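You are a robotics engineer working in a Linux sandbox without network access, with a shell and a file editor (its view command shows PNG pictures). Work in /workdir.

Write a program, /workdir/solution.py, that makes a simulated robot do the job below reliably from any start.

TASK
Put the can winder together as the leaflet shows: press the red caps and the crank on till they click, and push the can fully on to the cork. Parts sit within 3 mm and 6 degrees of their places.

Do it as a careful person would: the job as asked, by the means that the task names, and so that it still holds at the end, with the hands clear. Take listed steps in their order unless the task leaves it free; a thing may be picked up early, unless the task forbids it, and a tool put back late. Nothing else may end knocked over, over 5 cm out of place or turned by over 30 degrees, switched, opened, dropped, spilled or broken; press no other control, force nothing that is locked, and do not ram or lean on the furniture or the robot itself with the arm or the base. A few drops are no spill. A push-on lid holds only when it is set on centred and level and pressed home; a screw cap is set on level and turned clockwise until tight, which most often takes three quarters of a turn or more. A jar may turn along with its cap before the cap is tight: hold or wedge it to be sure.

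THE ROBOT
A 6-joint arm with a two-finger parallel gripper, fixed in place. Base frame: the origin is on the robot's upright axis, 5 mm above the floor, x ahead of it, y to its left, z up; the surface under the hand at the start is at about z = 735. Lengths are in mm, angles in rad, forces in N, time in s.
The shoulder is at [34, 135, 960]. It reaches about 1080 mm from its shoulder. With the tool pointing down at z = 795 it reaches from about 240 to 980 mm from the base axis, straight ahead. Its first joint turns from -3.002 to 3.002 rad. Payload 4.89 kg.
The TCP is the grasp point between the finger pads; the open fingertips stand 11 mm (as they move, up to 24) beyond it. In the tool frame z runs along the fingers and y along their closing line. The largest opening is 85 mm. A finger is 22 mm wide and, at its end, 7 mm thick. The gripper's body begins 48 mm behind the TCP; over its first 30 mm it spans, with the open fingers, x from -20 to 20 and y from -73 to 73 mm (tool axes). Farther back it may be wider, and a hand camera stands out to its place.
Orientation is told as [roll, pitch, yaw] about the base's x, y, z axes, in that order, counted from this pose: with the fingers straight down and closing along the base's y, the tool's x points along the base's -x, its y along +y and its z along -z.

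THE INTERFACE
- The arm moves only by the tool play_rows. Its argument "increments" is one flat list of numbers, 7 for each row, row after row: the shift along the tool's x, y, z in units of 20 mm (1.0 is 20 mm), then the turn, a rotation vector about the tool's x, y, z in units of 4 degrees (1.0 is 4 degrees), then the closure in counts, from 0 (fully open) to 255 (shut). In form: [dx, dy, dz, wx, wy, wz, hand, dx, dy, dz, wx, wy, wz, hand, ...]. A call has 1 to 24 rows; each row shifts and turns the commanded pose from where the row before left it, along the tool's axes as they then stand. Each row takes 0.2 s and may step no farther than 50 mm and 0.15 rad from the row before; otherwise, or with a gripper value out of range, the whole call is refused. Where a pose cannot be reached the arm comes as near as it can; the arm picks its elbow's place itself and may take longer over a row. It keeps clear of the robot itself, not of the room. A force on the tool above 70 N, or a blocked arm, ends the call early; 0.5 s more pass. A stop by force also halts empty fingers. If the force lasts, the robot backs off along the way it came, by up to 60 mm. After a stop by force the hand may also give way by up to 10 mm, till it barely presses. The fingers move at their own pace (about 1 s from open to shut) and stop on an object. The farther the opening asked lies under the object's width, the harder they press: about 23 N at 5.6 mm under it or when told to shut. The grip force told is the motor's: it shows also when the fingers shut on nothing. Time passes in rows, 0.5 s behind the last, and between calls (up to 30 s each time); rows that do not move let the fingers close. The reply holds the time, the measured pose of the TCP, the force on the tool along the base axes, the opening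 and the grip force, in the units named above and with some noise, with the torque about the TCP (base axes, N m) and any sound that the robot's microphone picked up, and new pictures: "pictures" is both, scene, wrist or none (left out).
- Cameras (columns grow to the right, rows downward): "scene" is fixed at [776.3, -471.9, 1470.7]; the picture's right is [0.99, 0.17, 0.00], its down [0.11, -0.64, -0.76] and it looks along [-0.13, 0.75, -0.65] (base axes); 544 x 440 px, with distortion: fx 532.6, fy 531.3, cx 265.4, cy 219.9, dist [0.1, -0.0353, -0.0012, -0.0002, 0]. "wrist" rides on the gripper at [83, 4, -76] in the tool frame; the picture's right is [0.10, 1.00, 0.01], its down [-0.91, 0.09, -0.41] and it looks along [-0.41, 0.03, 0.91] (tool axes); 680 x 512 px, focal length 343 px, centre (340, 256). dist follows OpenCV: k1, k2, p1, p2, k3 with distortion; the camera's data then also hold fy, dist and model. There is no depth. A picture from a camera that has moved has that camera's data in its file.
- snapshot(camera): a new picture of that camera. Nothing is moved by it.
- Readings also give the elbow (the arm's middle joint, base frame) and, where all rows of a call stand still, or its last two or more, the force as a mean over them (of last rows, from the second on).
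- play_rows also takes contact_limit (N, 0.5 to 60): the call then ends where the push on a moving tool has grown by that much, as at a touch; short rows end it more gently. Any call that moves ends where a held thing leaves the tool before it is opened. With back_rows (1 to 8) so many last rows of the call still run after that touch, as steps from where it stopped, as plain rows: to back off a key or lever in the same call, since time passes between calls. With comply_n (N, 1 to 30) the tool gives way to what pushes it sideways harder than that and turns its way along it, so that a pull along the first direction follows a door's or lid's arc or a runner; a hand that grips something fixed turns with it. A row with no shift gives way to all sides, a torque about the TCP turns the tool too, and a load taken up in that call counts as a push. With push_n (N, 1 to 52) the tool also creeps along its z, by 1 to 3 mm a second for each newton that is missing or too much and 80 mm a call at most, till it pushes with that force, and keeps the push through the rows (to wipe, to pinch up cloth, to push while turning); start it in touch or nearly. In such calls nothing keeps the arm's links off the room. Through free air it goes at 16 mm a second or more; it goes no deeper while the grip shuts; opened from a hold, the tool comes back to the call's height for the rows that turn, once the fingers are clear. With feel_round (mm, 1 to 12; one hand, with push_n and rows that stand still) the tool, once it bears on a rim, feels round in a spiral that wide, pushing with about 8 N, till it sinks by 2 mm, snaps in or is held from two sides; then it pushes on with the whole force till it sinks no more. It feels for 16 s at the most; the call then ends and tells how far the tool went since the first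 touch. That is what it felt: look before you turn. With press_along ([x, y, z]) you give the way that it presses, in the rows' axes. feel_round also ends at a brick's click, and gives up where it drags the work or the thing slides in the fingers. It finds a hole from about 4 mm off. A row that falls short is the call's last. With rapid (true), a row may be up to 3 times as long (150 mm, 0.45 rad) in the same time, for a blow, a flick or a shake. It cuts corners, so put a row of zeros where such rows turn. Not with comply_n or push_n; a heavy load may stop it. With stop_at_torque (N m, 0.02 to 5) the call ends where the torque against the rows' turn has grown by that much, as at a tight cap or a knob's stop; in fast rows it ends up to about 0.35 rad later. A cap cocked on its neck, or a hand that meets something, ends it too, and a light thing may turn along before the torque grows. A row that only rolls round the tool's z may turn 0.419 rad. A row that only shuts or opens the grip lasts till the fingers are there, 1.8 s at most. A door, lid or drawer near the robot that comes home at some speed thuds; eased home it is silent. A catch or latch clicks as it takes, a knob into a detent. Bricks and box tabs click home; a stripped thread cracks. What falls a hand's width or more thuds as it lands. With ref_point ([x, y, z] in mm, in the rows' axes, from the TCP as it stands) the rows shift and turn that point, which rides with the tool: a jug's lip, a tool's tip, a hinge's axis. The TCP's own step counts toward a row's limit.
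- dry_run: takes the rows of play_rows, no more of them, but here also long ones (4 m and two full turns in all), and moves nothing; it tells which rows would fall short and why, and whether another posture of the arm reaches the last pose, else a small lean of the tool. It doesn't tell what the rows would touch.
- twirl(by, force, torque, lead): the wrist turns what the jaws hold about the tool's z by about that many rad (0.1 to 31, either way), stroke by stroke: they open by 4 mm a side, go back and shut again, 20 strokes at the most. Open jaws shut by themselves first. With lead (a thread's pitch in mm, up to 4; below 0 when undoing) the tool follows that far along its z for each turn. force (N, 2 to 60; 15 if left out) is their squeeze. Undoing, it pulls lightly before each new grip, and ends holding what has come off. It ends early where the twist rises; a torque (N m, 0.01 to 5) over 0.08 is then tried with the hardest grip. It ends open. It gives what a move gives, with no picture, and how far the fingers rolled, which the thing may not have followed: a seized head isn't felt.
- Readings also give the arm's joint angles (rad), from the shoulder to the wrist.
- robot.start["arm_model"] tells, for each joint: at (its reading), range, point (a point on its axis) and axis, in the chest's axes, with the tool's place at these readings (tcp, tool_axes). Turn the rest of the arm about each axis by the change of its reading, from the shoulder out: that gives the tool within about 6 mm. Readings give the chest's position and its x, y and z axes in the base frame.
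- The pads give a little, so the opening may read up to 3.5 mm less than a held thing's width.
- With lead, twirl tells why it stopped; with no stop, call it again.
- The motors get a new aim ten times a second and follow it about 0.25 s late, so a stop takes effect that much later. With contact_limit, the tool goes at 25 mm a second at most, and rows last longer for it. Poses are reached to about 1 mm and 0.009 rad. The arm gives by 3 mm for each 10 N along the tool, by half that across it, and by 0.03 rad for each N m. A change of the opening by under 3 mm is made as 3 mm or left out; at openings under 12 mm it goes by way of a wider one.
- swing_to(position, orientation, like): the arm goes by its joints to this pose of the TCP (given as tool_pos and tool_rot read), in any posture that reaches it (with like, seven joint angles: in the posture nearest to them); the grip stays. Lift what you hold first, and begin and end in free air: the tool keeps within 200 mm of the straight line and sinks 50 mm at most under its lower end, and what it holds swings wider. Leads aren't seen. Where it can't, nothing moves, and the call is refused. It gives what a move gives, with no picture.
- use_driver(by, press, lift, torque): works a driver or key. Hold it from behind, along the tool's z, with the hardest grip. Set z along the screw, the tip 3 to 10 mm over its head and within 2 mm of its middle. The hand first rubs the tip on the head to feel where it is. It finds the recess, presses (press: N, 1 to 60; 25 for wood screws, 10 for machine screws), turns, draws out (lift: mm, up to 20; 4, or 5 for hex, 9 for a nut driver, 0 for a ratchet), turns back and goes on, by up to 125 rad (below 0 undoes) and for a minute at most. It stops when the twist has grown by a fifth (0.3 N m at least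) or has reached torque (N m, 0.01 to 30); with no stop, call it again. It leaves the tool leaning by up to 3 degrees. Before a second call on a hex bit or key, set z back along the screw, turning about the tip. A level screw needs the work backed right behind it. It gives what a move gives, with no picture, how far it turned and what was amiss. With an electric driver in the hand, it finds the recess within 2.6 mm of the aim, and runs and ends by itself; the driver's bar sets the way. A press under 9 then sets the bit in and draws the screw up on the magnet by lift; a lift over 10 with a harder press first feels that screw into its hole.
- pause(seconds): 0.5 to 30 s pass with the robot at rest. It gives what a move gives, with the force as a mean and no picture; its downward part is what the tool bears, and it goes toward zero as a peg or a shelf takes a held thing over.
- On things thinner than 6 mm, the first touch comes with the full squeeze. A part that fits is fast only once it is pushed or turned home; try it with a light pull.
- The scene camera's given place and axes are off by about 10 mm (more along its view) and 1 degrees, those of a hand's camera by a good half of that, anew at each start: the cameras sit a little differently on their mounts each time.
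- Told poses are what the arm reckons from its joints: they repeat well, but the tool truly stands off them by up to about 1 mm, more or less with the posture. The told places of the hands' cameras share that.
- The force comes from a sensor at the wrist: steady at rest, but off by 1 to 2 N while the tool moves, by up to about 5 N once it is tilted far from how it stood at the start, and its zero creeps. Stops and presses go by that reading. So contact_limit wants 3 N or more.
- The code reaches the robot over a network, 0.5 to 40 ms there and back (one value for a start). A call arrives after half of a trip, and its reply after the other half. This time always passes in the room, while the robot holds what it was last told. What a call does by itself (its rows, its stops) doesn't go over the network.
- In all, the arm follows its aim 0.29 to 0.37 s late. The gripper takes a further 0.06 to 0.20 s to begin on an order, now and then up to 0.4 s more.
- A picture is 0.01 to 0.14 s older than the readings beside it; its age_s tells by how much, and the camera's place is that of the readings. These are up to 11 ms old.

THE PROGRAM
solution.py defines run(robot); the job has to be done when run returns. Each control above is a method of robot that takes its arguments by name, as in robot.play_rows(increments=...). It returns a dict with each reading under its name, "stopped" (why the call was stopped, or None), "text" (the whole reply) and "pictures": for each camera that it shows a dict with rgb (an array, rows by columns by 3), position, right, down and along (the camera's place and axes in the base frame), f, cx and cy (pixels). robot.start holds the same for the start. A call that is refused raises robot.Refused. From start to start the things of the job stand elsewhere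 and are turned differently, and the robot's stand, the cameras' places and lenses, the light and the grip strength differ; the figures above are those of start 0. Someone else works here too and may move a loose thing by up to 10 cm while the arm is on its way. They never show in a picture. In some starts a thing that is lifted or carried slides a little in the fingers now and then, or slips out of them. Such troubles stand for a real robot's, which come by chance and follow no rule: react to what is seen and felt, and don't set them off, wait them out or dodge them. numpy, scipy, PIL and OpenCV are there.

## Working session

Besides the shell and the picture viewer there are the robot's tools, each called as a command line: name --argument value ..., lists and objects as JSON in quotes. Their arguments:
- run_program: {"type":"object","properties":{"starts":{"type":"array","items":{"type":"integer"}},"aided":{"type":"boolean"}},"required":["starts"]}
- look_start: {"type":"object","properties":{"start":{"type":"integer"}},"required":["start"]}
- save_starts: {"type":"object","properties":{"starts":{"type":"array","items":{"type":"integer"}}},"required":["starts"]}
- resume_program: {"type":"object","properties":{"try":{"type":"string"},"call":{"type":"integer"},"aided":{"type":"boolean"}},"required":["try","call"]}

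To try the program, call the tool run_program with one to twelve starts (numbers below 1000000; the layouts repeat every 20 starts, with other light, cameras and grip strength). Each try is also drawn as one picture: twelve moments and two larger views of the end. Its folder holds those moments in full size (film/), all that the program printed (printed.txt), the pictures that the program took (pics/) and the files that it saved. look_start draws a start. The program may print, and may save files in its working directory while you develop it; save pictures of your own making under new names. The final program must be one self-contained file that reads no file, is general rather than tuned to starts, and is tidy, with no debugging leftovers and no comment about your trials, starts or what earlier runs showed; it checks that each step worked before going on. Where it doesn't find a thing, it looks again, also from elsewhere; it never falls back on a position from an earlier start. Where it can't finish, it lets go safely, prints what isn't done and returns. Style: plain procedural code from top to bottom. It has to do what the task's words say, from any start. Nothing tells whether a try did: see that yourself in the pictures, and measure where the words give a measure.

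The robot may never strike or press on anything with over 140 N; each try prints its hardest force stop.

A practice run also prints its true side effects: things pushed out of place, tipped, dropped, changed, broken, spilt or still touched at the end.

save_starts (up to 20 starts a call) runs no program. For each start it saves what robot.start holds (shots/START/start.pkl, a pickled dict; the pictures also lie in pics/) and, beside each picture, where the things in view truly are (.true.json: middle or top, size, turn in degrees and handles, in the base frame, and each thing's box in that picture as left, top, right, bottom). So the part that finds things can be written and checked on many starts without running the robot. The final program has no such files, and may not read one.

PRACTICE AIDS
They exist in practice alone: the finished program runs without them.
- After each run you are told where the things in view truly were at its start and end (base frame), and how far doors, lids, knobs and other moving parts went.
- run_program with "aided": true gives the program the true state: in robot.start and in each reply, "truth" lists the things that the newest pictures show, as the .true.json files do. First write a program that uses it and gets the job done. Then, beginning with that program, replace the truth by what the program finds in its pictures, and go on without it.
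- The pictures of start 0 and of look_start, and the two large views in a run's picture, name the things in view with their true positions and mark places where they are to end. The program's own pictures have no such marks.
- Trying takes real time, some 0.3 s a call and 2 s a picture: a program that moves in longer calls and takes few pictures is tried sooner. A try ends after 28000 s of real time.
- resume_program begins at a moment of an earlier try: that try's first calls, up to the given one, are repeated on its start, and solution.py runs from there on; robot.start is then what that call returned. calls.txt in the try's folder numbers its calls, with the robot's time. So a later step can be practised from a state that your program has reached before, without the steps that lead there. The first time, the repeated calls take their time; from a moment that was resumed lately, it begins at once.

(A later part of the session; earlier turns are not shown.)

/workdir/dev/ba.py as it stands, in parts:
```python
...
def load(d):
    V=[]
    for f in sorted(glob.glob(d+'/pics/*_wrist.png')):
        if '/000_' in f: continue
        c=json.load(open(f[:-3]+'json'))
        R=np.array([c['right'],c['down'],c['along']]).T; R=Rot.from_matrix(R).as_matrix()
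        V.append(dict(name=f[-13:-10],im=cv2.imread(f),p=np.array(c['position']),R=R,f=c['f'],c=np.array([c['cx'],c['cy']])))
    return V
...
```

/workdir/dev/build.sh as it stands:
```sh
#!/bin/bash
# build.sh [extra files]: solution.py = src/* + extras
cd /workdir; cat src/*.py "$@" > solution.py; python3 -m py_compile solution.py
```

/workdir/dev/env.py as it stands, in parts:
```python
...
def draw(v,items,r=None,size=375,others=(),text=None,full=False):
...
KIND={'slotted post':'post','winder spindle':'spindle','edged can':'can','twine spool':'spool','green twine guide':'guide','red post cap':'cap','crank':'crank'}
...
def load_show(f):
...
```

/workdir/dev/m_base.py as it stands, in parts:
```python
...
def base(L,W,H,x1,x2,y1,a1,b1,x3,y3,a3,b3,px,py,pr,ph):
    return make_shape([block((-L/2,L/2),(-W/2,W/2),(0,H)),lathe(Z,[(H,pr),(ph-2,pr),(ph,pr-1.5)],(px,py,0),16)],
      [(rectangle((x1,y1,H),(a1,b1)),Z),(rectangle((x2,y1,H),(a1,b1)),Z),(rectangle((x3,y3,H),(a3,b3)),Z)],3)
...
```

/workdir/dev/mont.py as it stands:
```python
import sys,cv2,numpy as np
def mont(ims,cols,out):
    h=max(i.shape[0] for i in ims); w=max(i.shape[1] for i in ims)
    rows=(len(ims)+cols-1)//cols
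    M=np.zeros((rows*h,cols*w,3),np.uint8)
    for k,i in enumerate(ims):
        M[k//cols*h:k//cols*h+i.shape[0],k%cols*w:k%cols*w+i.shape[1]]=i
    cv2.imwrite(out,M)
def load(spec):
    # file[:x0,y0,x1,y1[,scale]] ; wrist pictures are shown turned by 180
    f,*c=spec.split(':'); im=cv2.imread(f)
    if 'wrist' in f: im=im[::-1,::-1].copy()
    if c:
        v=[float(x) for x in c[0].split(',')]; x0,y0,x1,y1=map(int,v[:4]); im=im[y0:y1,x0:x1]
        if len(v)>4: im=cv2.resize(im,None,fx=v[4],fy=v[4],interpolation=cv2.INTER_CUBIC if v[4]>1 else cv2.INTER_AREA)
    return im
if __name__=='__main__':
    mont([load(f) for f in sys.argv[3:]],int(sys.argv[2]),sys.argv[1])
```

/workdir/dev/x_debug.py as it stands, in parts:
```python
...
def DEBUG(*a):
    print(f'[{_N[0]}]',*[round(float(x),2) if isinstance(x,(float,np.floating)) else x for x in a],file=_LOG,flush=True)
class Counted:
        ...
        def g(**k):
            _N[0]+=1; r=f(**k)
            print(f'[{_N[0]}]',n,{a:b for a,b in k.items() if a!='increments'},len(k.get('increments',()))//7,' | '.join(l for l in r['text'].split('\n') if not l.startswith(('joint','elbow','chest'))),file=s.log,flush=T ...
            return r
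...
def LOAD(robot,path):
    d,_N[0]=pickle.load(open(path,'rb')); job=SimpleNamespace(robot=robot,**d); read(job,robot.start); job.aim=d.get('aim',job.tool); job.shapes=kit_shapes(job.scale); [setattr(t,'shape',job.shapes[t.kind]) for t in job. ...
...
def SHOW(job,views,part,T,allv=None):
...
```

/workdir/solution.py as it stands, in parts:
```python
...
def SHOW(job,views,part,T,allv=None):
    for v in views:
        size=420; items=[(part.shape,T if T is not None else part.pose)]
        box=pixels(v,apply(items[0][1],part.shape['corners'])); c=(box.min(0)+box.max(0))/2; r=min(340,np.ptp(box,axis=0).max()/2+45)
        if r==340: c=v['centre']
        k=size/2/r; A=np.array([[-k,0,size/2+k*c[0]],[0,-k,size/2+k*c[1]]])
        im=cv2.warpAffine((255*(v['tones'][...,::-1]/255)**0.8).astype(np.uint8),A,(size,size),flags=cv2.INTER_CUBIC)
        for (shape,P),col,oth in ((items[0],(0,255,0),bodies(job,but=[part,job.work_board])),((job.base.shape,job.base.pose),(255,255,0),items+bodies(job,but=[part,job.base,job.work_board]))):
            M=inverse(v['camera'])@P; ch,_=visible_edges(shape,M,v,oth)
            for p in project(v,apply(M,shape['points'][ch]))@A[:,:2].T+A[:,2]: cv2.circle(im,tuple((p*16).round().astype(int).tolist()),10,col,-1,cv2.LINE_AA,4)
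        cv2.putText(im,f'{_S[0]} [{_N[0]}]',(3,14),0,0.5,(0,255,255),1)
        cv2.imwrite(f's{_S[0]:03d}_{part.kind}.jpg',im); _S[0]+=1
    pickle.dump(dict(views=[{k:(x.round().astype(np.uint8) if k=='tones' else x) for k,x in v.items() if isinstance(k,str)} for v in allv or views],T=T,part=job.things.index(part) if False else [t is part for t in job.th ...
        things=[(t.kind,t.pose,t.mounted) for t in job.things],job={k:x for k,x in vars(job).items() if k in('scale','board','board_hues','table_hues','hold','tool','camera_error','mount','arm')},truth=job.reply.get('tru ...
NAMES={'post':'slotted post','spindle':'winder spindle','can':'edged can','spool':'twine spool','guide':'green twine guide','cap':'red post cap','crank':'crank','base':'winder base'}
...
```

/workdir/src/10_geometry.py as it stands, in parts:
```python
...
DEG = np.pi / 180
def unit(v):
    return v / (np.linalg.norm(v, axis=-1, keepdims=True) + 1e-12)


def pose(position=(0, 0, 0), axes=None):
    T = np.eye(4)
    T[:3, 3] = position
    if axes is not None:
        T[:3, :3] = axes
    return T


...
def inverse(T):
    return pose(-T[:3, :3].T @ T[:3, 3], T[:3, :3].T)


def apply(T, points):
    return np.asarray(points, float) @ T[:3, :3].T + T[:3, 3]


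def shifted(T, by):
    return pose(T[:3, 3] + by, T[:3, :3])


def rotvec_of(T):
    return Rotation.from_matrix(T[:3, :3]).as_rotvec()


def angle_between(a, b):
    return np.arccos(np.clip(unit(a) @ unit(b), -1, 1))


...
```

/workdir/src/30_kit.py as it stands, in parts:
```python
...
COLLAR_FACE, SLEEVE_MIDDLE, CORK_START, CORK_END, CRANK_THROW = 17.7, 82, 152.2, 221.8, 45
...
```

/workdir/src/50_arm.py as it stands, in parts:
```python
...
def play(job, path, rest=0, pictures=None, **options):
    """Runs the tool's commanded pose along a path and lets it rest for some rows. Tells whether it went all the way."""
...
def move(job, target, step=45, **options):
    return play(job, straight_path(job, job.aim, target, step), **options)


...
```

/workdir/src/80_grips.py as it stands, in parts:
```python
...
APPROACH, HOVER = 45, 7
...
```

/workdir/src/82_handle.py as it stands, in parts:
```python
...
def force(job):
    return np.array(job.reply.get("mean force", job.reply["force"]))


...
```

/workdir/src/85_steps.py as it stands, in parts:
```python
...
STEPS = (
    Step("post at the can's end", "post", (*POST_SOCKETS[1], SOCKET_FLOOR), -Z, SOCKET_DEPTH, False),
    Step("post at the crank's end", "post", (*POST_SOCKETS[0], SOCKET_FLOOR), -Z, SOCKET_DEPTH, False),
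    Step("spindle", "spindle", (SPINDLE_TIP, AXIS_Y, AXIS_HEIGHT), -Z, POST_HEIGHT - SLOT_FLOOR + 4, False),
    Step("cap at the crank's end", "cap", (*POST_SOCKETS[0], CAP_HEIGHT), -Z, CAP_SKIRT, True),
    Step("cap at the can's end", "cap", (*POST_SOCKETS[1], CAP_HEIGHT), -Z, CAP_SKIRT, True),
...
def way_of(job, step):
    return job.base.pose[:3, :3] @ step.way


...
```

```bash
cd /workdir; cat > dev/at.py <<'EOF'
import sys,glob,re,os
sys.path.insert(0,'/workdir/dev')
from mont import *
def shots(run,calls):
    # map call numbers to SHOW pictures by replaying the log order
    d=glob.glob(f'/workdir/runs/{run}')[0]; F=sorted(glob.glob(d+'/s[0-9]*.jpg'))
    return [f for f in F if '@' in f and int(f.split('@')[1][:-4]) in calls]
if __name__=='__main__':
    ims=[]
    for a in sys.argv[3:]:
        run,c=a.split(':'); ims+=[cv2.resize(cv2.imread(f),None,fx=float(sys.argv[2]),fy=float(sys.argv[2]),interpolation=cv2.INTER_AREA) for f in shots(run,[int(x) for x in c.split(',')])]
    mont(ims,int(sys.argv[1]),'/workdir/view/a.png')
EOF
sed -i "s/cv2.imwrite(f's{_S\[0\]:03d}_{part.kind}.jpg',im)/cv2.imwrite(f's{_S[0]:03d}_{part.kind}@{_N[0]}.jpg',im)/; s/open(f'd{_S\[0\]-1:03d}_{part.kind}.pkl'/open(f'{\"h\" if allv else \"d\"}{_S[0]-1:03d}_{part.kind}@{_N[0]}.pkl'/" dev/x_debug.py
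sed -n '/= cap at the crank/,$p' runs/012_start0/log.txt | grep -v search | head -24 | cut -c1-120; echo; sed -n '/= cap at the crank/,$p' runs/012_start1/log.txt | grep -v -e search -e push -e ' base ' -e grasp| head -26 | cut -c1-140; grep -n heard runs/012_start1/replies.txt | sed 's/t: .*finger_force/.../'
python3 dev/mont.py view/a.png 5 $( (ls runs/012_start0/s*cap.jpg | sed -n '3,7p'; ls runs/012_start1/s*cap.jpg | sed -n '3,5p'; ls runs/012_start6/s*cap.jpg | sed -n '4p'; ls runs/012_start9/s*cap.jpg | sed -n '4p') | sed 's/$/:0,0,420,420,0.8/')
```

```text
[70] ===== cap at the crank's end
[72] locate cap near 0.87 [0.4 0.2]
[72] plan True (np.float64(5.77067936693228), np.float64(47.22588628809526))
[73] pregrasp 0.78 [0.1 0. ]
[74] at grasp [ 0.38  0.24 -0.06] [-0.1 -0.8  0.2]
[75] closed 47.2 47.23 22.6 [-0.52 -0.75  0.42]
[78] hold 0.28 0.63 [-3.24  0.15  6.2 ] [-0.03 -0.24  0.05]
[78] base 0.94 1 [0.39 0.06 0.13] -0.02
[84] push [-0.26 -0.03  6.19] [-0.49 -0.24  1.44] None 47.2
[85] push [-0.05  0.33  6.19] [-0.04  0.03  4.72] None 47.2
[86] push [0.45 0.68 6.19] [ 0.13 -1.16  8.51] None 47.2
[87] NOT HOME cap at the crank's end
[90] hold 0.6 0.63 [ 0.43 -0.18 -0.89] [ 0.03 -0.23 -0.02]
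[90] base 0.95 1 [-0.29 -0.3   0.07] -0.03
[96] push [0.31 0.49 6.54] [-0.61 -0.43  0.32] None 47.2
[97] push [-0.04 -0.01  6.54] [ 0.04 -0.02  3.67] None 47.2
[98] push [0.45 0.35 6.54] [ 0.15 -1.3   7.96] None 47.2
[99] push [0.38 0.27 6.14] [ 0.26 -0.83 10.15] None 47.2
[100] NOT HOME cap at the crank's end
[103] hold 0.46 0.62 [ 0.5  -0.12 -0.16] [ 0.02 -2.08 -0.01]
[103] base 0.94 1 [-0.27 -0.04 -0.06] 0.01
[106] push [-0.28 -0.63  1.04] [1.11 0.32 1.28] None 47.2
[107] push [ 0.42 -0.48 -0.36] [ 1.12 -0.07  3.17] None 47.2
[108] push [ 0.78 -0.27 -0.66] [ 1.28 -0.58  6.68] None 47.2

[78] ===== cap at the crank's end
[80] locate cap near 0.86 [0.4 0.1]
[80] plan True (np.float64(4.244122651609787), np.float64(47.6627896652901))
[84] closed 47.6 47.66 77.7 [-0.17 -0.15  0.73]
[87] hold 0.51 0.65 [-13.19   0.    11.4 ] [  0.02 -45.08  -0.05]
[102] NOT HOME cap at the crank's end
[105] hold 0.51 0.58 [ 0.09 -0.02 -0.1 ] [-0.    0.04  0.  ]
[120] NOT HOME cap at the crank's end
[123] hold 0.53 0.59 [ 0.12 -0.02 -0.1 ] [ 0.    0.03 -0.  ]
[138] NOT HOME cap at the crank's end
[141] hold 0.5 0.58 [ 0.11 -0.03 -0.07] [ 0.01  0.03 -0.01]
[156] NOT HOME cap at the crank's end
[159] hold 0.65 0.65 [ 0.04 -0.01  0.04] [ 0.   -0.02 -0.  ]
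[165] locate cap near 0.83 [13.2  0.2]
[165] plan True (np.float64(4.114031166492887), np.float64(47.6627896652901))
[172] closed 47.6 47.66 77.3 [-0.47  0.15  0.26]
[175] hold 0.56 0.62 [-0.22 -0.04  0.5 ] [-0.02  2.35  0.03]
[193] check cap at the crank's end 0.77 [0.42 0.31 0.18] [-0.22  0.51 -0.05]
[193]   truth cap [-95.2  -39.25 118.05] -0.64 [25.0, 48.0, 16.0] [109.53 126.58] {'tilt': 0}
[193]   truth cap [-366.93  115.86    8.27] 159.36 [25.0, 48.0, 16.0] [-0.25 16.8 ] {'tilt': 0}
[193] ===== cap at the can's end
[195] locate cap near 0.78 [0.7 0.5]
[195] plan True (np.float64(4.5779892331233825), np.float64(47.6627896652901))
[199] closed 47.6 47.66 77.9 [-0.56  0.57  0.22]
[203] hold 0.52 0.52 [-0.54  0.01 -0.16] [ 0.04  0.25 -0.03]
[222] check cap at the can's end 0.76 [ 0.65  0.36 -0.34] [-0.52  1.33  0.02]
188:[188] play_rows {} 3 ...: 78.3 | heard: snap
217:[217] play_rows {} 3 ...: 78.5 | heard: snap
243:[243] play_rows {} 3 ...: 78.6 | heard: snap
275:[275] play_rows {} 3 ...: 78.6 | heard: pop
```

View /workdir/view/a.png

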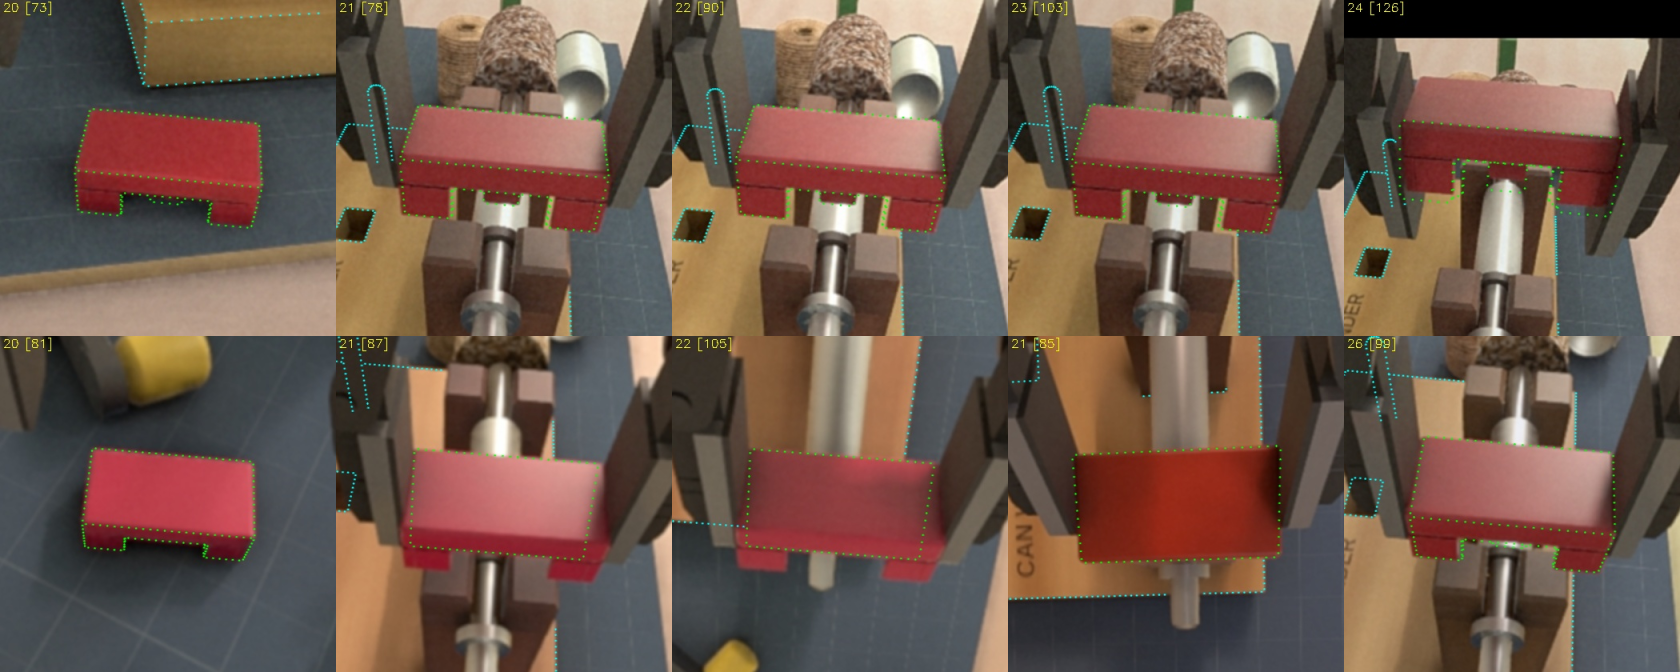

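```bash
cd /workdir/dev && cat > t_hold0.py <<'EOF'
from env import *
NAMES={v:k for k,v in KIND.items()}
for f in sorted(glob.glob('/workdir/runs/012*/d*.pkl')):
    D=pickle.load(open(f,'rb'))
    if len(D['views'])==2 and D['views'][0]['opening']<80: os.rename(f,f.replace('/d0','/h0').replace('/d1','/h1'))
last=None
for f in sorted(glob.glob('/workdir/runs/012*/h*.pkl')):
    job,V,p,T,tr=load_show(f); tr=tr['things'] if isinstance(tr,dict) else tr
    key=(f.split('/')[-2],tuple(p.pose[:3,3].round()))
    if key==last: continue
    last=key
    tool=V[-1]['tool']; E=tool@job.hold; m=apply(E,p.shape['middle'])
    c=[t for t in tr if t['name']==NAMES[p.kind]]
    if not c: continue
    t=min(c,key=lambda t:np.linalg.norm(t['centre']-m))
    e=(t['centre']-m)@tool[:3,:3]; g=(apply(T,p.shape['middle'])-m)@tool[:3,:3]
    if np.linalg.norm(e)>1.6 or np.linalg.norm(g)>1.5: print(f[18:-4],'true',e.round(1),'tilt',t['tilt'],'fit',g.round(1),'%.0f'%(rotvec_of(inverse(tool)@T@inverse(job.hold))[1]/DEG),'tooltilt %.0f'%(angle_between(-tool[:3,2],Z)/DEG))
EOF
python3 t_hold0.py; cd ..; grep -h -A1 -B1 LOST runs/012*/log.txt | grep LOST | cut -c1-200; grep -B1 'above\|70 N' runs/012_start5/replies.txt | cut -c1-600 | head -4
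```

```text
start0/h021_cap true [0.3 0.3 2.7] tilt 2 fit [-3.2  0.1  6.2] -0 tooltilt 15
start0/h029_cap true [ 0.4  0.3 -1. ] tilt 0 fit [-2.5  0.1  2.2] -1 tooltilt 0
start0/h047_cap true [ 0.2  0.5 -1.7] tilt 0 fit [-0.2 -0.1 -0.2] -0 tooltilt 0
start1/h021_cap true [0.5 0.2 0.4] tilt 0 fit [-13.2   0.   11.4] -45 tooltilt 0
start2/h003_post true [-0.   0.2  1.2] tilt 0 fit [-0.1 -0.1  1.6] 0 tooltilt 0
start2/h039_can true [1.9 0.2 0.4] tilt 90 fit [ 1.  -0.1 -0.1] 0 tooltilt 16
start2/h045_guide true [ 0.2  0.2 -1.2] tilt 0 fit [-2.  -0.3  3.9] 2 tooltilt 0
start5/h003_post true [0.2 0.5 0.4] tilt 0 fit [-1.4 -0.1  2. ] 2 tooltilt 0
start5/h050_guide true [ 0.3  0.3 -1.1] tilt 0 fit [-2.9 -0.4  3.3] 3 tooltilt 0
start6/h009_post true [ 0.9 -0.2  4.7] tilt 1 fit [ 0.4 -0.   5. ] -1 tooltilt 15
start6/h015_spindle true [0.4 0.2 2.2] tilt 87 fit [ 0.1 -0.2  1.4] 4 tooltilt 0
start6/h021_cap true [-0.3  0.   1.9] tilt 3 fit [-2.4 -0.1  2.8] -12 tooltilt 30
start6/h028_cap true [-0.8  0.1  0.3] tilt 0 fit [-2.2 -0.3  2. ] -1 tooltilt 0
start9/h003_post true [ 0.6 -0.2  3.1] tilt 0 fit [-1.1  0.1  5.6] 1 tooltilt 0
start9/h026_cap true [-0.4  0.4 -0.5] tilt 0 fit [-3.3  0.   3.1] -2 tooltilt 0
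[108] LOST cap None
[245] LOST spool None
[280] LOST can stopped in row 18: the held thing left the tool; the commanded pose is now the measured one
[42] LOST post stopped in row 7: the held thing left the tool; the commanded pose is now the measured one
[243] play_rows {} 2 t: 496.3 | tool_pos: [815.4, 163.0, 791.8] | tool_rot: [0.0, 0.0, 0.114] | force: [-1.1, 0.4, 0.7] | mean force: [-0.41, 0.1, 0.44] | moment: [-0.07, -0.1, 0.02] | grip_width: 50.5 | finger_force: 75.0
[244] play_rows {} 4 t: 497.9 | tool_pos: [815.6, 163.1, 822.6] | tool_rot: [0.0, -0.007, 0.112] | force: [-0.6, 0.1, 0.5] | moment: [-0.01, -0.09, 0.02] | grip_width: 51.5 | finger_force: 1.3 | stops so far: 1, the hardest at 70 N | stopped in row 4: the force on the tool passed its limit at 70 N (the readings are from after the stop); the commanded pose is now the measured one
[245] play_rows {'pictures': 'wrist'} 6 t: 499.8 | tool_pos: [787.6, 290.5, 904.1] | tool_rot: [0.0, 0.005, -0.073] | force: [-0.2, -0.4, 0.3] | moment: [0.06, -0.04, 0.01] | grip_width: 0.0 | finger_force: 59.3 | stops so far: 1, the hardest at 70 N
[246] play_rows {} 8 t: 502.1 | tool_pos: [787.5, 290.1, 943.8] | tool_rot: [0.002, 0.005, -0.073] | force: [-0.3, 0.2, -0.1] | mean force: [-0.49, 0.18, -0.17] | moment: [-0.01, -0.05, 0.0] | grip_width: 0.0 | finger_force: 59.2 | stops so far: 1, the hardest at 70 N
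```

```bash
cd /workdir && for s in 9 2 6; do sed -n '/= can$/,/check can\|NOT HOME/p' runs/012_start$s/log.txt | grep -e push -e true_up -e check | python3 -c "
import sys,re
o=[]
for l in sys.stdin:
    v=[[float(x) for x in w.split()] for w in re.findall(r'\[([^\]]*)\]',l)]
    o.append('%d:x%.1f F%.0f,%.0f%s'%(v[0][0],v[1][0],v[2][0],v[2][2],' POP'*('pop' in l)) if 'push' in l else l.strip())
print('start $s',' | '.join(o))"; done; cd dev; cat > t.py <<'EOF'
from env import *
for s in (1,2,5,9):
  G=[];prev=None
  for f in sorted(glob.glob(f'/workdir/runs/012_start{s}/[dh][0-9]*.pkl'),key=lambda f:f.split('/')[-1][1:]):
    D=pickle.load(open(f,'rb')); tr=D['truth']; tr=tr['things'] if isinstance(tr,dict) else tr; k=D['job']['scale']; B=D['things'][0][1]
    P=lambda n:[apply(inverse(B),t['centre'])/k for t in tr if t['name']==n]
    if s==1 and int(f.split('/')[-1][1:4])>38: print(f[-14:],[p.round().tolist() for p in P('red post cap')])
    if P('edged can') and P('winder spindle') and abs(P('edged can')[0][0]-58)<8: G.append((P('edged can')[0][0]-36-(P('winder spindle')[0][0]-110.9+CORK_START),)+tuple(c[0]+25.6-(P('winder spindle')[0][0]-110.9+COLLAR_FACE) for c in P('crank')))
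  print(s,np.mean([g[0] for g in G]),np.mean([g[1] for g in G if len(g)>1]))
EOF
python3 t.py; grep true_up ../runs/012_start1/log.txt
```

```text
start 9 198:x-0.0 F2,-1 | 199:x-1.8 F2,-2 | 200:x-3.4 F2,-1 | 201:x-5.3 F2,-0 | 202:x-6.2 F4,-0 | 203:x-7.4 F7,-0 | 204:x-8.4 F10,1 | 205:x-9.0 F13,1 | 206:x-10.9 F15,1 | 207:x-12.6 F16,2 | 208:x-14.1 F16,2 | 209:x-17.2 F14,2 | 210:x-17.8 F16,3 | 211:x-21.1 F14,0 POP | [214] true_up [-2.3  0.3  0.9] None | [215] true_up [-1.   1.4  0.5] None | [219] check can 0.5 [-0.42 -0.11  0.34] [-0.13 -0.48  0.37]
start 2 159:x-0.6 F2,0 | 160:x-2.2 F2,0 | 161:x-4.1 F2,0 | 162:x-5.5 F5,0 | 163:x-6.2 F7,1 | 164:x-7.2 F10,2 | 165:x-9.3 F11,1 POP | [168] true_up [ 0.4 -0.2 -1.1] None | [169] true_up [ 0.7  0.6 -1.7] None | [173] check can 0.91 [ 0.41 -0.08  0.31] [-0.07 -0.32 -0.15]
start 6 180:x1.2 F2,0 | 181:x-1.1 F2,1 | 182:x-3.3 F2,1 | 183:x-4.9 F3,1 | 184:x-5.6 F6,0 | 185:x-6.5 F9,-0 | 186:x-7.4 F11,0 | 187:x-8.2 F14,1 | 188:x-10.0 F16,1 | 189:x-11.6 F16,1 | 190:x-14.2 F16,2 | 191:x-18.6 F10,2 | 192:x-19.1 F13,1 | 193:x-19.7 F16,2 | 194:x-24.0 F10,1
d039_crank.pkl [[-95.0, -39.0, 118.0], [-5.0, -39.0, 118.0]]
d040_crank.pkl [[-95.0, -39.0, 118.0], [-5.0, -39.0, 118.0]]
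h041_crank.pkl [[-95.0, -39.0, 118.0], [-5.0, -39.0, 118.0]]
d043_crank.pkl [[-95.0, -40.0, 118.0], [-5.0, -40.0, 118.0]]
1/d045_can.pkl [[-95.0, -40.0, 118.0], [-5.0, -40.0, 118.0]]
1/d046_can.pkl [[-95.0, -40.0, 118.0], [-5.0, -40.0, 118.0]]
1/h047_can.pkl [[-95.0, -40.0, 118.0], [-5.0, -40.0, 118.0]]
1/d049_can.pkl [[-52.0, 50.0, 38.0], [-5.0, -40.0, 118.0]]
d051_guide.pkl [[-52.0, 50.0, 38.0], [-5.0, -40.0, 118.0]]
d052_guide.pkl [[-52.0, 50.0, 38.0], [-5.0, -40.0, 118.0]]
h053_guide.pkl [[-52.0, 50.0, 38.0], [-5.0, -40.0, 118.0]]
h054_guide.pkl [[-52.0, 50.0, 38.0], [-5.0, -40.0, 118.0]]
d056_guide.pkl [[-52.0, 50.0, 38.0], [-5.0, -40.0, 118.0]]
d058_spool.pkl [[-52.0, 50.0, 38.0], [-5.0, -40.0, 118.0]]
d059_spool.pkl [[-52.0, 50.0, 38.0], [-5.0, -40.0, 118.0]]
h060_spool.pkl [[-52.0, 50.0, 38.0], [-5.0, -40.0, 118.0]]
d062_spool.pkl [[-52.0, 50.0, 38.0], [-5.0, -40.0, 118.0]]
1 2.003226222086858 -0.1805288533654931
2 2.0748747895840807 -0.6040151951524791
5 2.209648729920493 -0.030277209995709597
9 4.69444250562602 -0.2854717710413226
[278] true_up [-0.8  1.9 -2.9] None
[279] true_up [-0.8  0.6 -3.9] None
```

```bash
cd /workdir && sed -n '/= can$/,/check can/p' runs/012_start1/log.txt | grep -v -e search -e grasp | sed -n '3,9p;17,22p' | cut -c1-110; grep -E '^\[(25[5-9]|26[0-3]|28[0-3])\]' runs/012_start1/replies.txt | sed 's/play_rows//; s/| mean force[^|]*//; s/| moment[^|]*//; s/t: [0-9.]* |//; s/tool_//g' | cut -c1-170; python3 dev/mont.py view/a.png 4 runs/012_start1/s047_can.jpg runs/012_start1/s048_can.jpg $(ls runs/012_start2/s*can.jpg | sed -n '5p') $(ls runs/012_start9/s*can.jpg | sed -n '5p') runs/012_start1/s049_can.jpg $(ls runs/012_start5/s*can.jpg | sed -n '6p') $(ls runs/012_start2/s*can.jpg | sed -n '6p') $(ls runs/012_start9/s*can.jpg | sed -n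 '6p')
```

```text
[250] plan True (np.float64(5.778588445841102), np.float64(46.912194552450885))
[257] closed 46.4 46.91 79.0 [ 0.14 -0.1   0.7 ]
[261] hold 0.72 0.72 [-0.12 -0.09 -0.06] [ 0.    0.19 -0.06]
[261] base 0.87 1 [ 0.06 -0.09 -0.  ] 0.01
[265] push [0.71 0.7  1.03] [ 3.12 -0.68 -1.02] None 46.4
[266] push [-0.93  0.62  0.23] [ 3.38 -0.83  0.47] None 46.4
[267] push [-3.51  0.26  0.23] [ 3.2  -0.23 -0.6 ] None 46.4
[275] push [-14.64   0.38   1.43] [16.79 -0.37  0.85] pop 46.4
[278] true_up [-0.8  1.9 -2.9] None
[279] true_up [-0.8  0.6 -3.9] None
[283] base 0.87 1 [-2.19 -2.41 -0.03] -1.48
[283] check can 0.82 [2.76 0.87 0.19] [ 0.02 -0.45  0.29]
[255]  {} 2  pos: [707.6, 218.9, 832.7] | rot: [0.004, 0.136, -0.703] | force: [0.0, -0.2, 0.2] | grip_width: 64.8 | finger_force: 0.0
[256]  {'contact_limit': 5} 10  pos: [703.5, 222.7, 787.5] | rot: [-0.003, 0.131, -0.703] | force: [0.2, -0.2, 0.6] | grip_width: 64.8 | finger_force: 0.1
[257]  {} 2  pos: [703.6, 222.8, 787.7] | rot: [-0.003, 0.131, -0.703] | force: [0.0, -0.1, 0.9] | grip_width: 46.4 | finger_force: 79.0
[258]  {} 3  pos: [703.5, 222.7, 818.1] | rot: [-0.003, 0.129, -0.703] | force: [0.6, -0.3, -0.1] | grip_width: 46.4 | finger_force: 77.9
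[259]  {} 24  pos: [675.7, 287.4, 877.6] | rot: [-0.021, 0.12, 2.295] | force: [-1.1, 1.0, -0.1] | grip_width: 46.4 | finger_force: 77.7
[260]  {'pictures': 'wrist'} 2  pos: [674.3, 290.9, 877.4] | rot: [0.002, 0.129, 2.433] | force: [-0.5, 0.3, -0.9] | grip_width: 46.4 | finger_force: 78.0
[261]  {'pictures': 'wrist'} 3  pos: [672.3, 315.9, 862.3] | rot: [-0.002, 0.134, 2.438] | force: [-1.2, 0.4, 0.1] | grip_width: 46.4 | finger_force: 77.8
[262]  {} 2  pos: [663.5, 322.5, 862.7] | rot: [-0.002, 0.134, 2.438] | force: [-0.4, 0.1, 0.2] | grip_width: 46.4 | finger_force: 77.9
[263]  {} 2  pos: [663.5, 323.4, 862.2] | rot: [0.005, 0.128, 2.438] | force: [-0.1, 0.6, 0.1] | grip_width: 46.4 | finger_force: 78.1
[280]  {} 2  pos: [607.8, 370.9, 864.5] | rot: [-0.004, 0.128, 2.433] | force: [-0.7, 0.9, -1.1] | grip_width: 55.6 | finger_force: 0.1
[281]  {} 4  pos: [603.8, 374.8, 909.6] | rot: [-0.004, 0.128, 2.433] | force: [-1.0, 0.6, -0.9] | grip_width: 55.6 | finger_force: 0.1
[282]  {'pictures': 'wrist'} 10  pos: [612.8, 352.7, 967.3] | rot: [-0.002, -0.32, 1.567] | force: [0.5, -1.0, -0.9] | grip_width: 85.2 | finger_force: 0.1
[283]  {'pictures': 'wrist'} 13  pos: [589.1, 362.0, 967.6] | rot: [0.0, -0.317, 0.166] | force: [-1.1, -0.3, -1.2] | grip_width: 85.2 | finger_force: 0.1
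```

View /workdir/view/a.png

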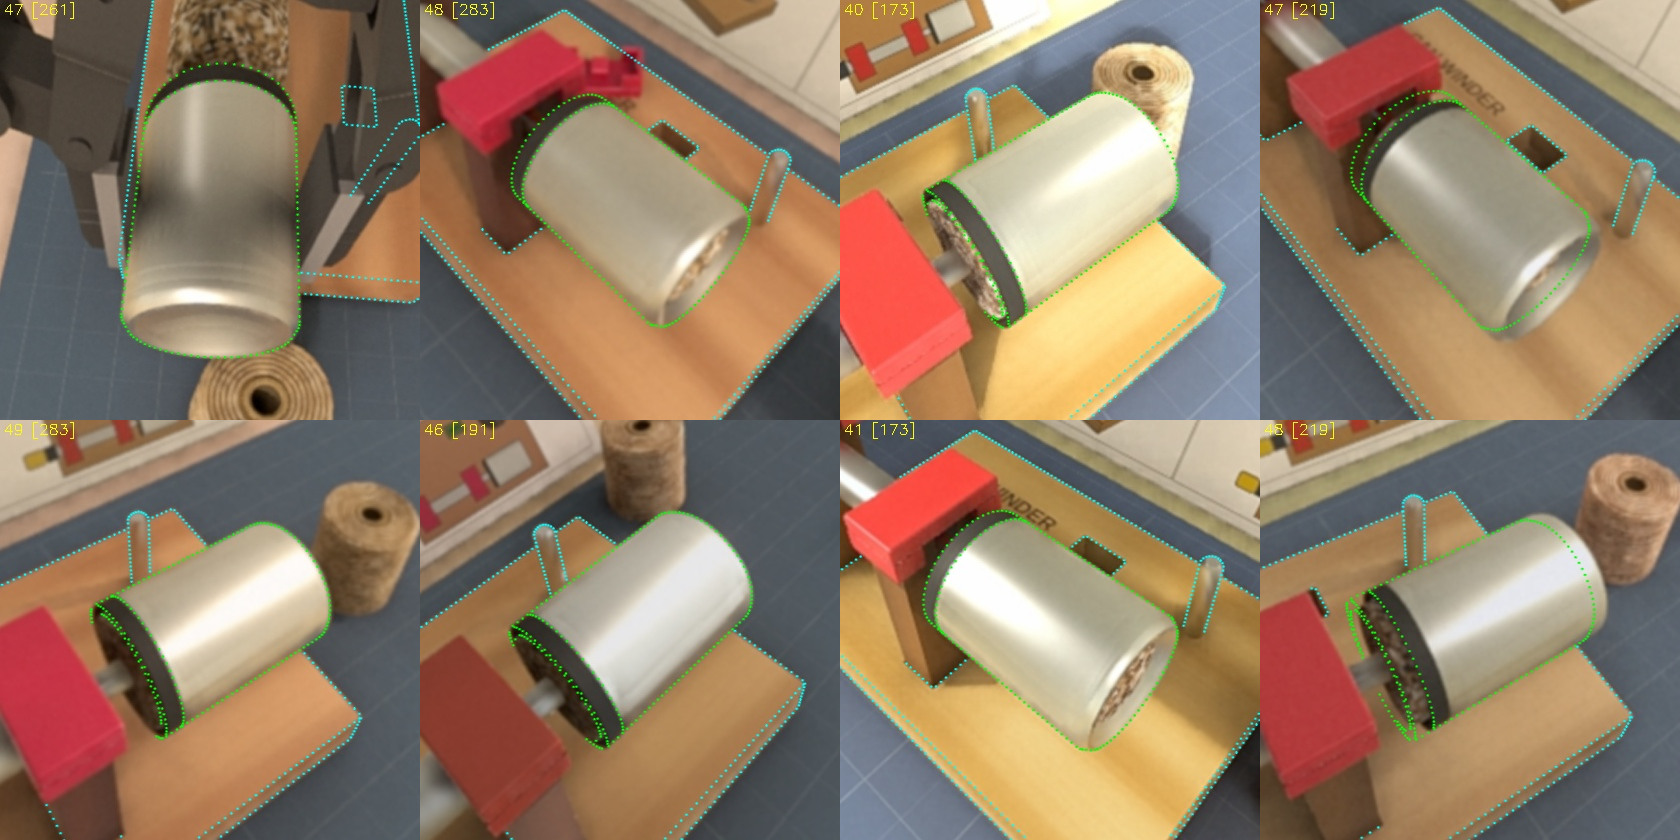

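```bash
cd /workdir && ls runs/012_start1/state_2[56]* runs/012_start9/state_19* runs/012_start6/state_17* runs/012_start2/state_15*; cat > dev/x_exp3.py <<'EOF'


def run(robot):
    import glob
    robot=Counted(robot); t=robot.start['t']
    cands=[f for f in glob.glob('/workdir/runs/012*/state_*_hover.pkl') if np.linalg.norm(pickle.load(open(f,'rb'))[0]['tool'][:3,3]-robot.start['tool_pos'])<0.6]
    job=LOAD(robot,sorted(cands)[0]); step=STEPS[6]; way=way_of(job,step); B=job.base.pose; R=B[:3,:3]; k=job.scale
    target=shifted(job.aim,way*(step.stretch*k+HOVER))
    play(job,[],rest=2); zero=force(job); m0=np.array(job.reply['moment'])
    def rep(tag):
        T=job.reply['truth']; T=T['things'] if isinstance(T,dict) else T
        P=lambda n:[apply(inverse(B),t['centre']) for t in T if t['name']==NAMES[n]] or [np.full(3,np.nan)]
        caps=sorted(P('cap'),key=lambda p:p[0]); posts=sorted(P('post'),key=lambda p:p[0])
        DEBUG(tag,'x%.1f'%((job.tool-target)[:3,3]@R)[0],'F',((force(job)-zero)@R).round(),'M',((job.reply['moment']-m0)@R).round(1),'gap %.1f'%((P('can')[0][0]-P('spindle')[0][0])/k-36+110.9-CORK_START),'base %.0f'%P('base')[0][0],'capz',[round(c[2]-118.2*k,1) for c in np.array(caps).tolist()],'postz',[round(c[2]-65.7*k,1) for c in np.array(posts).tolist()],job.reply.get('heard') or '')
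    move(job,shifted(target,way*3),step=4,contact_limit=6,rest=2,pictures='both'); rep('in')
    for i in range(12):
        load=force(job)-zero; sideways=load-way*(load@way)
        play(job,[shifted(job.aim,2*way+0.12*unit(sideways)*max(0,np.linalg.norm(sideways)-1))],rest=2,pictures='both'); rep('push')
    move(job,job.tool,step=4,rest=1,pictures='both'); rep('relax')
    move(job,shifted(job.tool,-way*6),step=3,rest=1,pictures='both'); rep('back')
    move(job,shifted(job.aim,-way*5),step=3,rest=1,pictures='both'); rep('back')
    move(job,shifted(job.aim,-way*5),step=3,rest=1,pictures='both'); rep('back')
    move(job,shifted(job.aim,-way*5),step=3,rest=1,pictures='both'); rep('back')
EOF
dev/build.sh dev/x_debug.py dev/x_exp3.py
```

```text
runs/012_start1/state_263_hover.pkl
runs/012_start2/state_157_hover.pkl
runs/012_start6/state_178_hover.pkl
runs/012_start9/state_196_hover.pkl
```

resume_program --try "012_start1" --call 263 --aided true

```text
start 1: the program ran to its end; ended at 515 s after 19 calls; force stops 0; side effects: winder can is still touched; picture: runs/013_start1/film.png
truly, at the start (base frame, mm): slotted post middle [768.0, 151.0, 800.0], turned 129.0 degrees; slotted post middle [617.0, 123.0, 751.0], turned -8.0 degrees; winder spindle middle [332.0, 530.0, 773.0], turned -130.0 degrees; edged can middle [704.0, 222.0, 773.0], turned 50.0 degrees; twine spool middle [719.0, 309.0, 778.0], turned -55.0 degrees; green twine guide middle [806.0, 171.0, 793.0], turned 118.0 degrees; red post cap middle [393.0, 579.0, 758.0], turned -17.0 degrees; red post cap middle [399.0, 740.0, 758.0], turned 119.0 degrees; crank middle [463.0, 584.0, 761.0], turned 10.0 degrees; winder base middle [591.0, 434.0, 788.0], turned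 -40.0 degrees; blue work board middle [577.0, 433.0, 760.0], turned -40.0 degrees
truly, at the end (base frame, mm): slotted post middle [558.0, 409.0, 813.0], turned 136.0 degrees; slotted post middle [495.0, 467.0, 812.0], turned 136.0 degrees; winder spindle middle [552.0, 418.0, 850.0], turned 49.0 degrees; edged can middle [608.0, 369.0, 849.0], turned -124.0 degrees; twine spool middle [719.0, 310.0, 778.0], turned -55.0 degrees; green twine guide middle [806.0, 172.0, 793.0], turned 118.0 degrees; red post cap middle [497.0, 465.0, 864.0], turned -44.0 degrees; red post cap middle [564.0, 408.0, 862.0], turned -44.0 degrees; crank middle [471.0, 495.0, 832.0], turned -127.0 degrees; winder base middle [583.0, 433.0, 788.0], turned -44.0 degrees; blue work board middle [577.0, 434.0, 760.0], turned -40.0 degrees; can winder leaflet middle [765.0, 602.0, 874.0], turned -41.0 degrees
```

resume_program --try "012_start9" --call 196 --aided true

```text
start 9: the program ran to its end; ended at 409 s after 19 calls; force stops 0; side effects: winder can is still touched; picture: runs/014_start9/film.png
truly, at the start (base frame, mm): slotted post middle [764.0, 73.0, 788.0], turned -107.0 degrees; slotted post middle [823.0, 184.0, 788.0], turned 146.0 degrees; winder spindle middle [332.0, 488.0, 762.0], turned 47.0 degrees; edged can middle [689.0, 167.0, 762.0], turned 47.0 degrees; twine spool middle [708.0, 260.0, 767.0], turned 143.0 degrees; green twine guide middle [773.0, 159.0, 781.0], turned -53.0 degrees; red post cap middle [345.0, 571.0, 747.0], turned 33.0 degrees; red post cap middle [417.0, 628.0, 747.0], turned 121.0 degrees; crank middle [454.0, 526.0, 750.0], turned 1.0 degrees
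truly, at the end (base frame, mm): slotted post middle [549.0, 362.0, 801.0], turned 134.0 degrees; slotted post middle [487.0, 422.0, 801.0], turned 134.0 degrees; winder spindle middle [538.0, 374.0, 838.0], turned 47.0 degrees; edged can middle [599.0, 318.0, 838.0], turned -132.0 degrees; twine spool middle [708.0, 260.0, 767.0], turned 143.0 degrees; green twine guide middle [773.0, 159.0, 781.0], turned -53.0 degrees; red post cap middle [554.0, 361.0, 850.0], turned -46.0 degrees; red post cap middle [488.0, 420.0, 850.0], turned -46.0 degrees; crank middle [454.0, 446.0, 818.0], turned 47.0 degrees; winder base middle [574.0, 385.0, 776.0], turned -46.0 degrees; blue work board middle [571.0, 382.0, 748.0], turned -43.0 degrees; can winder leaflet middle [741.0, 566.0, 863.0], turned -44.0 degrees
```

```bash
cd /workdir && cat runs/013*/log.txt runs/014*/log.txt | tr -s ' '
```

```text
[265] in x-1.1 F [ 4. -1. 1.] M [0.1 0. 0. ] gap 8.1 base 0 capz [np.float64(-0.2), np.float64(-0.2)] postz [np.float64(0.1), np.float64(-0.9)] 
[266] push x-3.2 F [ 3. -1. -0.] M [ 0.1 -0.1 0. ] gap 5.1 base 0 capz [np.float64(-0.2), np.float64(-0.2)] postz [np.float64(0.1), np.float64(-0.9)] 
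[267] push x-5.2 F [ 3. -1. 1.] M [ 0.1 -0.1 0. ] gap 3.6 base 0 capz [np.float64(-0.2), np.float64(-0.2)] postz [np.float64(0.1), np.float64(-0.9)] 
[268] push x-7.1 F [ 5. -1. 0.] M [ 0.1 -0.1 0. ] gap 1.3 base 0 capz [np.float64(-0.2), np.float64(-0.2)] postz [np.float64(0.1), np.float64(-0.9)] 
[269] push x-8.4 F [7. 0. 2.] M [ 0.1 0. -0. ] gap 1.3 base 0 capz [np.float64(-0.2), np.float64(-0.2)] postz [np.float64(0.1), np.float64(-0.9)] 
[270] push x-9.6 F [ 9. -0. -0.] M [ 0.1 -0. 0. ] gap 1.3 base 0 capz [np.float64(-0.2), np.float64(-0.2)] postz [np.float64(0.1), np.float64(-0.9)] 
[271] push x-10.3 F [11. -0. 1.] M [0.1 0. 0. ] gap 2.1 base -1 capz [np.float64(-0.2), np.float64(-0.2)] postz [np.float64(0.1), np.float64(-0.9)] 
[272] push x-11.1 F [15. -0. 1.] M [ 0. -0.1 -0. ] gap 1.3 base -1 capz [np.float64(0.8), np.float64(-0.2)] postz [np.float64(0.1), np.float64(-0.9)] 
[273] push x-12.8 F [17. -0. 1.] M [ 0.1 0.1 -0. ] gap 2.1 base -1 capz [np.float64(2.8), np.float64(-0.2)] postz [np.float64(0.1), np.float64(-0.9)] pop
[274] push x-14.3 F [17. -1. 1.] M [0.1 0.2 0. ] gap 1.3 base -2 capz [np.float64(2.8), np.float64(-0.2)] postz [np.float64(1.1), np.float64(0.1)] 
[275] push x-16.7 F [16. -0. 1.] M [ 0. 0.2 -0. ] gap 1.3 base -4 capz [np.float64(3.8), np.float64(0.8)] postz [np.float64(1.1), np.float64(0.1)] 
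[276] push x-18.8 F [16. -0. 1.] M [ 0. 0.2 -0. ] gap 2.1 base -4 capz [np.float64(3.8), np.float64(0.8)] postz [np.float64(1.1), np.float64(0.1)] 
[277] push x-20.9 F [16. -2. 1.] M [ 0. 0.1 -0.1] gap 2.0 base -5 capz [np.float64(3.8), np.float64(0.8)] postz [np.float64(2.1), np.float64(1.1)] 
[278] relax x-18.6 F [ 5. -1. -2.] M [ 0. 0. -0.] gap 2.1 base -5 capz [np.float64(4.8), np.float64(0.8)] postz [np.float64(2.1), np.float64(0.1)] 
[279] back x-12.7 F [-1. -2. -2.] M [ 0. -0.2 0. ] gap 1.3 base -5 capz [np.float64(4.8), np.float64(0.8)] postz [np.float64(2.1), np.float64(1.1)] 
[280] back x-7.8 F [-3. -1. -3.] M [ 0.1 -0.3 0. ] gap 1.3 base -5 capz [np.float64(1.8), np.float64(0.8)] postz [np.float64(-0.9), np.float64(1.1)] 
[281] back x-2.5 F [-3. -1. -2.] M [ 0. -0.2 -0. ] gap 2.0 base -5 capz [np.float64(2.8), np.float64(0.8)] postz [np.float64(-0.9), np.float64(1.1)] 
[282] back x2.1 F [-5. -2. -4.] M [ 0. -0.3 0. ] gap 2.0 base -5 capz [np.float64(2.8), np.float64(0.8)] postz [np.float64(0.1), np.float64(1.1)] 
[198] in x-1.5 F [ 1. 0. -1.] M [-0.1 -0. 0. ] gap 5.5 base 0 capz [np.float64(0.7), np.float64(0.7)] postz [np.float64(0.6), np.float64(0.6)] 
[199] push x-4.0 F [ 1. 1. -0.] M [-0.1 -0.1 0. ] gap 2.5 base 0 capz [np.float64(0.7), np.float64(0.7)] postz [np.float64(0.6), np.float64(0.6)] 
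[200] push x-4.9 F [ 3. -0. -0.] M [-0.1 -0. 0.1] gap 1.7 base 0 capz [np.float64(0.7), np.float64(0.7)] postz [np.float64(0.6), np.float64(0.6)] 
[201] push x-6.5 F [ 5. -0. -1.] M [-0.1 -0. 0. ] gap 1.7 base 0 capz [np.float64(0.7), np.float64(0.7)] postz [np.float64(0.6), np.float64(0.6)] 
[202] push x-7.1 F [ 7. 0. -0.] M [-0.1 -0.1 0. ] gap 2.5 base 0 capz [np.float64(0.7), np.float64(0.7)] postz [np.float64(0.6), np.float64(0.6)] 
[203] push x-8.1 F [10. 0. 1.] M [-0.1 -0. 0. ] gap 1.7 base 0 capz [np.float64(0.7), np.float64(0.7)] postz [np.float64(0.6), np.float64(0.6)] 
[204] push x-9.0 F [14. 0. 1.] M [-0.1 -0.1 0.1] gap 1.0 base 0 capz [np.float64(0.7), np.float64(0.7)] postz [np.float64(0.6), np.float64(0.6)] 
[205] push x-11.0 F [14. 0. 1.] M [-0.1 -0.1 0.1] gap 1.7 base -0 capz [np.float64(0.7), np.float64(0.7)] postz [np.float64(0.6), np.float64(0.6)] 
[206] push x-12.3 F [15. 0. 1.] M [-0.1 -0. 0. ] gap 1.7 base -2 capz [np.float64(1.7), np.float64(1.7)] postz [np.float64(1.6), np.float64(0.6)] 
[207] push x-13.7 F [16. -0. 2.] M [-0.1 0. 0. ] gap 1.7 base -2 capz [np.float64(1.7), np.float64(1.7)] postz [np.float64(1.6), np.float64(0.6)] 
[208] push x-19.2 F [9. 1. 1.] M [-0.1 -0. -0.1] gap 1.7 base -8 capz [np.float64(1.7), np.float64(1.7)] postz [np.float64(1.6), np.float64(1.6)] 
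[209] push x-20.0 F [12. 0. 1.] M [-0. -0.1 -0.1] gap 1.7 base -9 capz [np.float64(1.7), np.float64(1.7)] postz [np.float64(1.6), np.float64(1.6)] 
[210] push x-20.9 F [15. -0. 1.] M [-0. -0.1 -0.1] gap 1.0 base -9 capz [np.float64(1.7), np.float64(1.7)] postz [np.float64(1.6), np.float64(1.6)] 
[211] relax x-18.4 F [ 4. -0. -0.] M [-0.1 0. -0. ] gap 1.7 base -9 capz [np.float64(1.7), np.float64(1.7)] postz [np.float64(1.6), np.float64(1.6)] 
[212] back x-11.9 F [-2. 0. -0.] M [-0.1 -0. -0. ] gap 1.7 base -9 capz [np.float64(0.7), np.float64(1.7)] postz [np.float64(0.6), np.float64(1.6)] 
[213] back x-7.7 F [-5. -1. 0.] M [-0.1 -0. -0. ] gap 2.5 base -9 capz [np.float64(1.7), np.float64(1.7)] postz [np.float64(0.6), np.float64(1.6)] 
[214] back x-3.5 F [-4. -1. -0.] M [-0.1 0. -0. ] gap 5.5 base -9 capz [np.float64(1.7), np.float64(1.7)] postz [np.float64(0.6), np.float64(1.6)] 
[215] back x1.8 F [-5. -1. 1.] M [-0.1 -0. -0. ] gap 11.6 base -9 capz [np.float64(1.7), np.float64(1.7)] postz [np.float64(1.6), np.float64(1.6)] 
```

```bash
cd /workdir/dev && cat > t.py <<'EOF'
from env import *
ims=[]
for f in('012_start9/h026_cap','012_start5/h050_guide','012_start5/h003_post'):
    job,V,p,T,tr=load_show(f'/workdir/runs/{f}.pkl'); v=dict(V[-1],clear=V[-1]['frame'])
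    ims.append(draw(v,[(p.shape,v['tool']@job.hold)],size=560))
mont(ims,3,'../view/a.png')
EOF
python3 t.py
```

```text
(no output)
```

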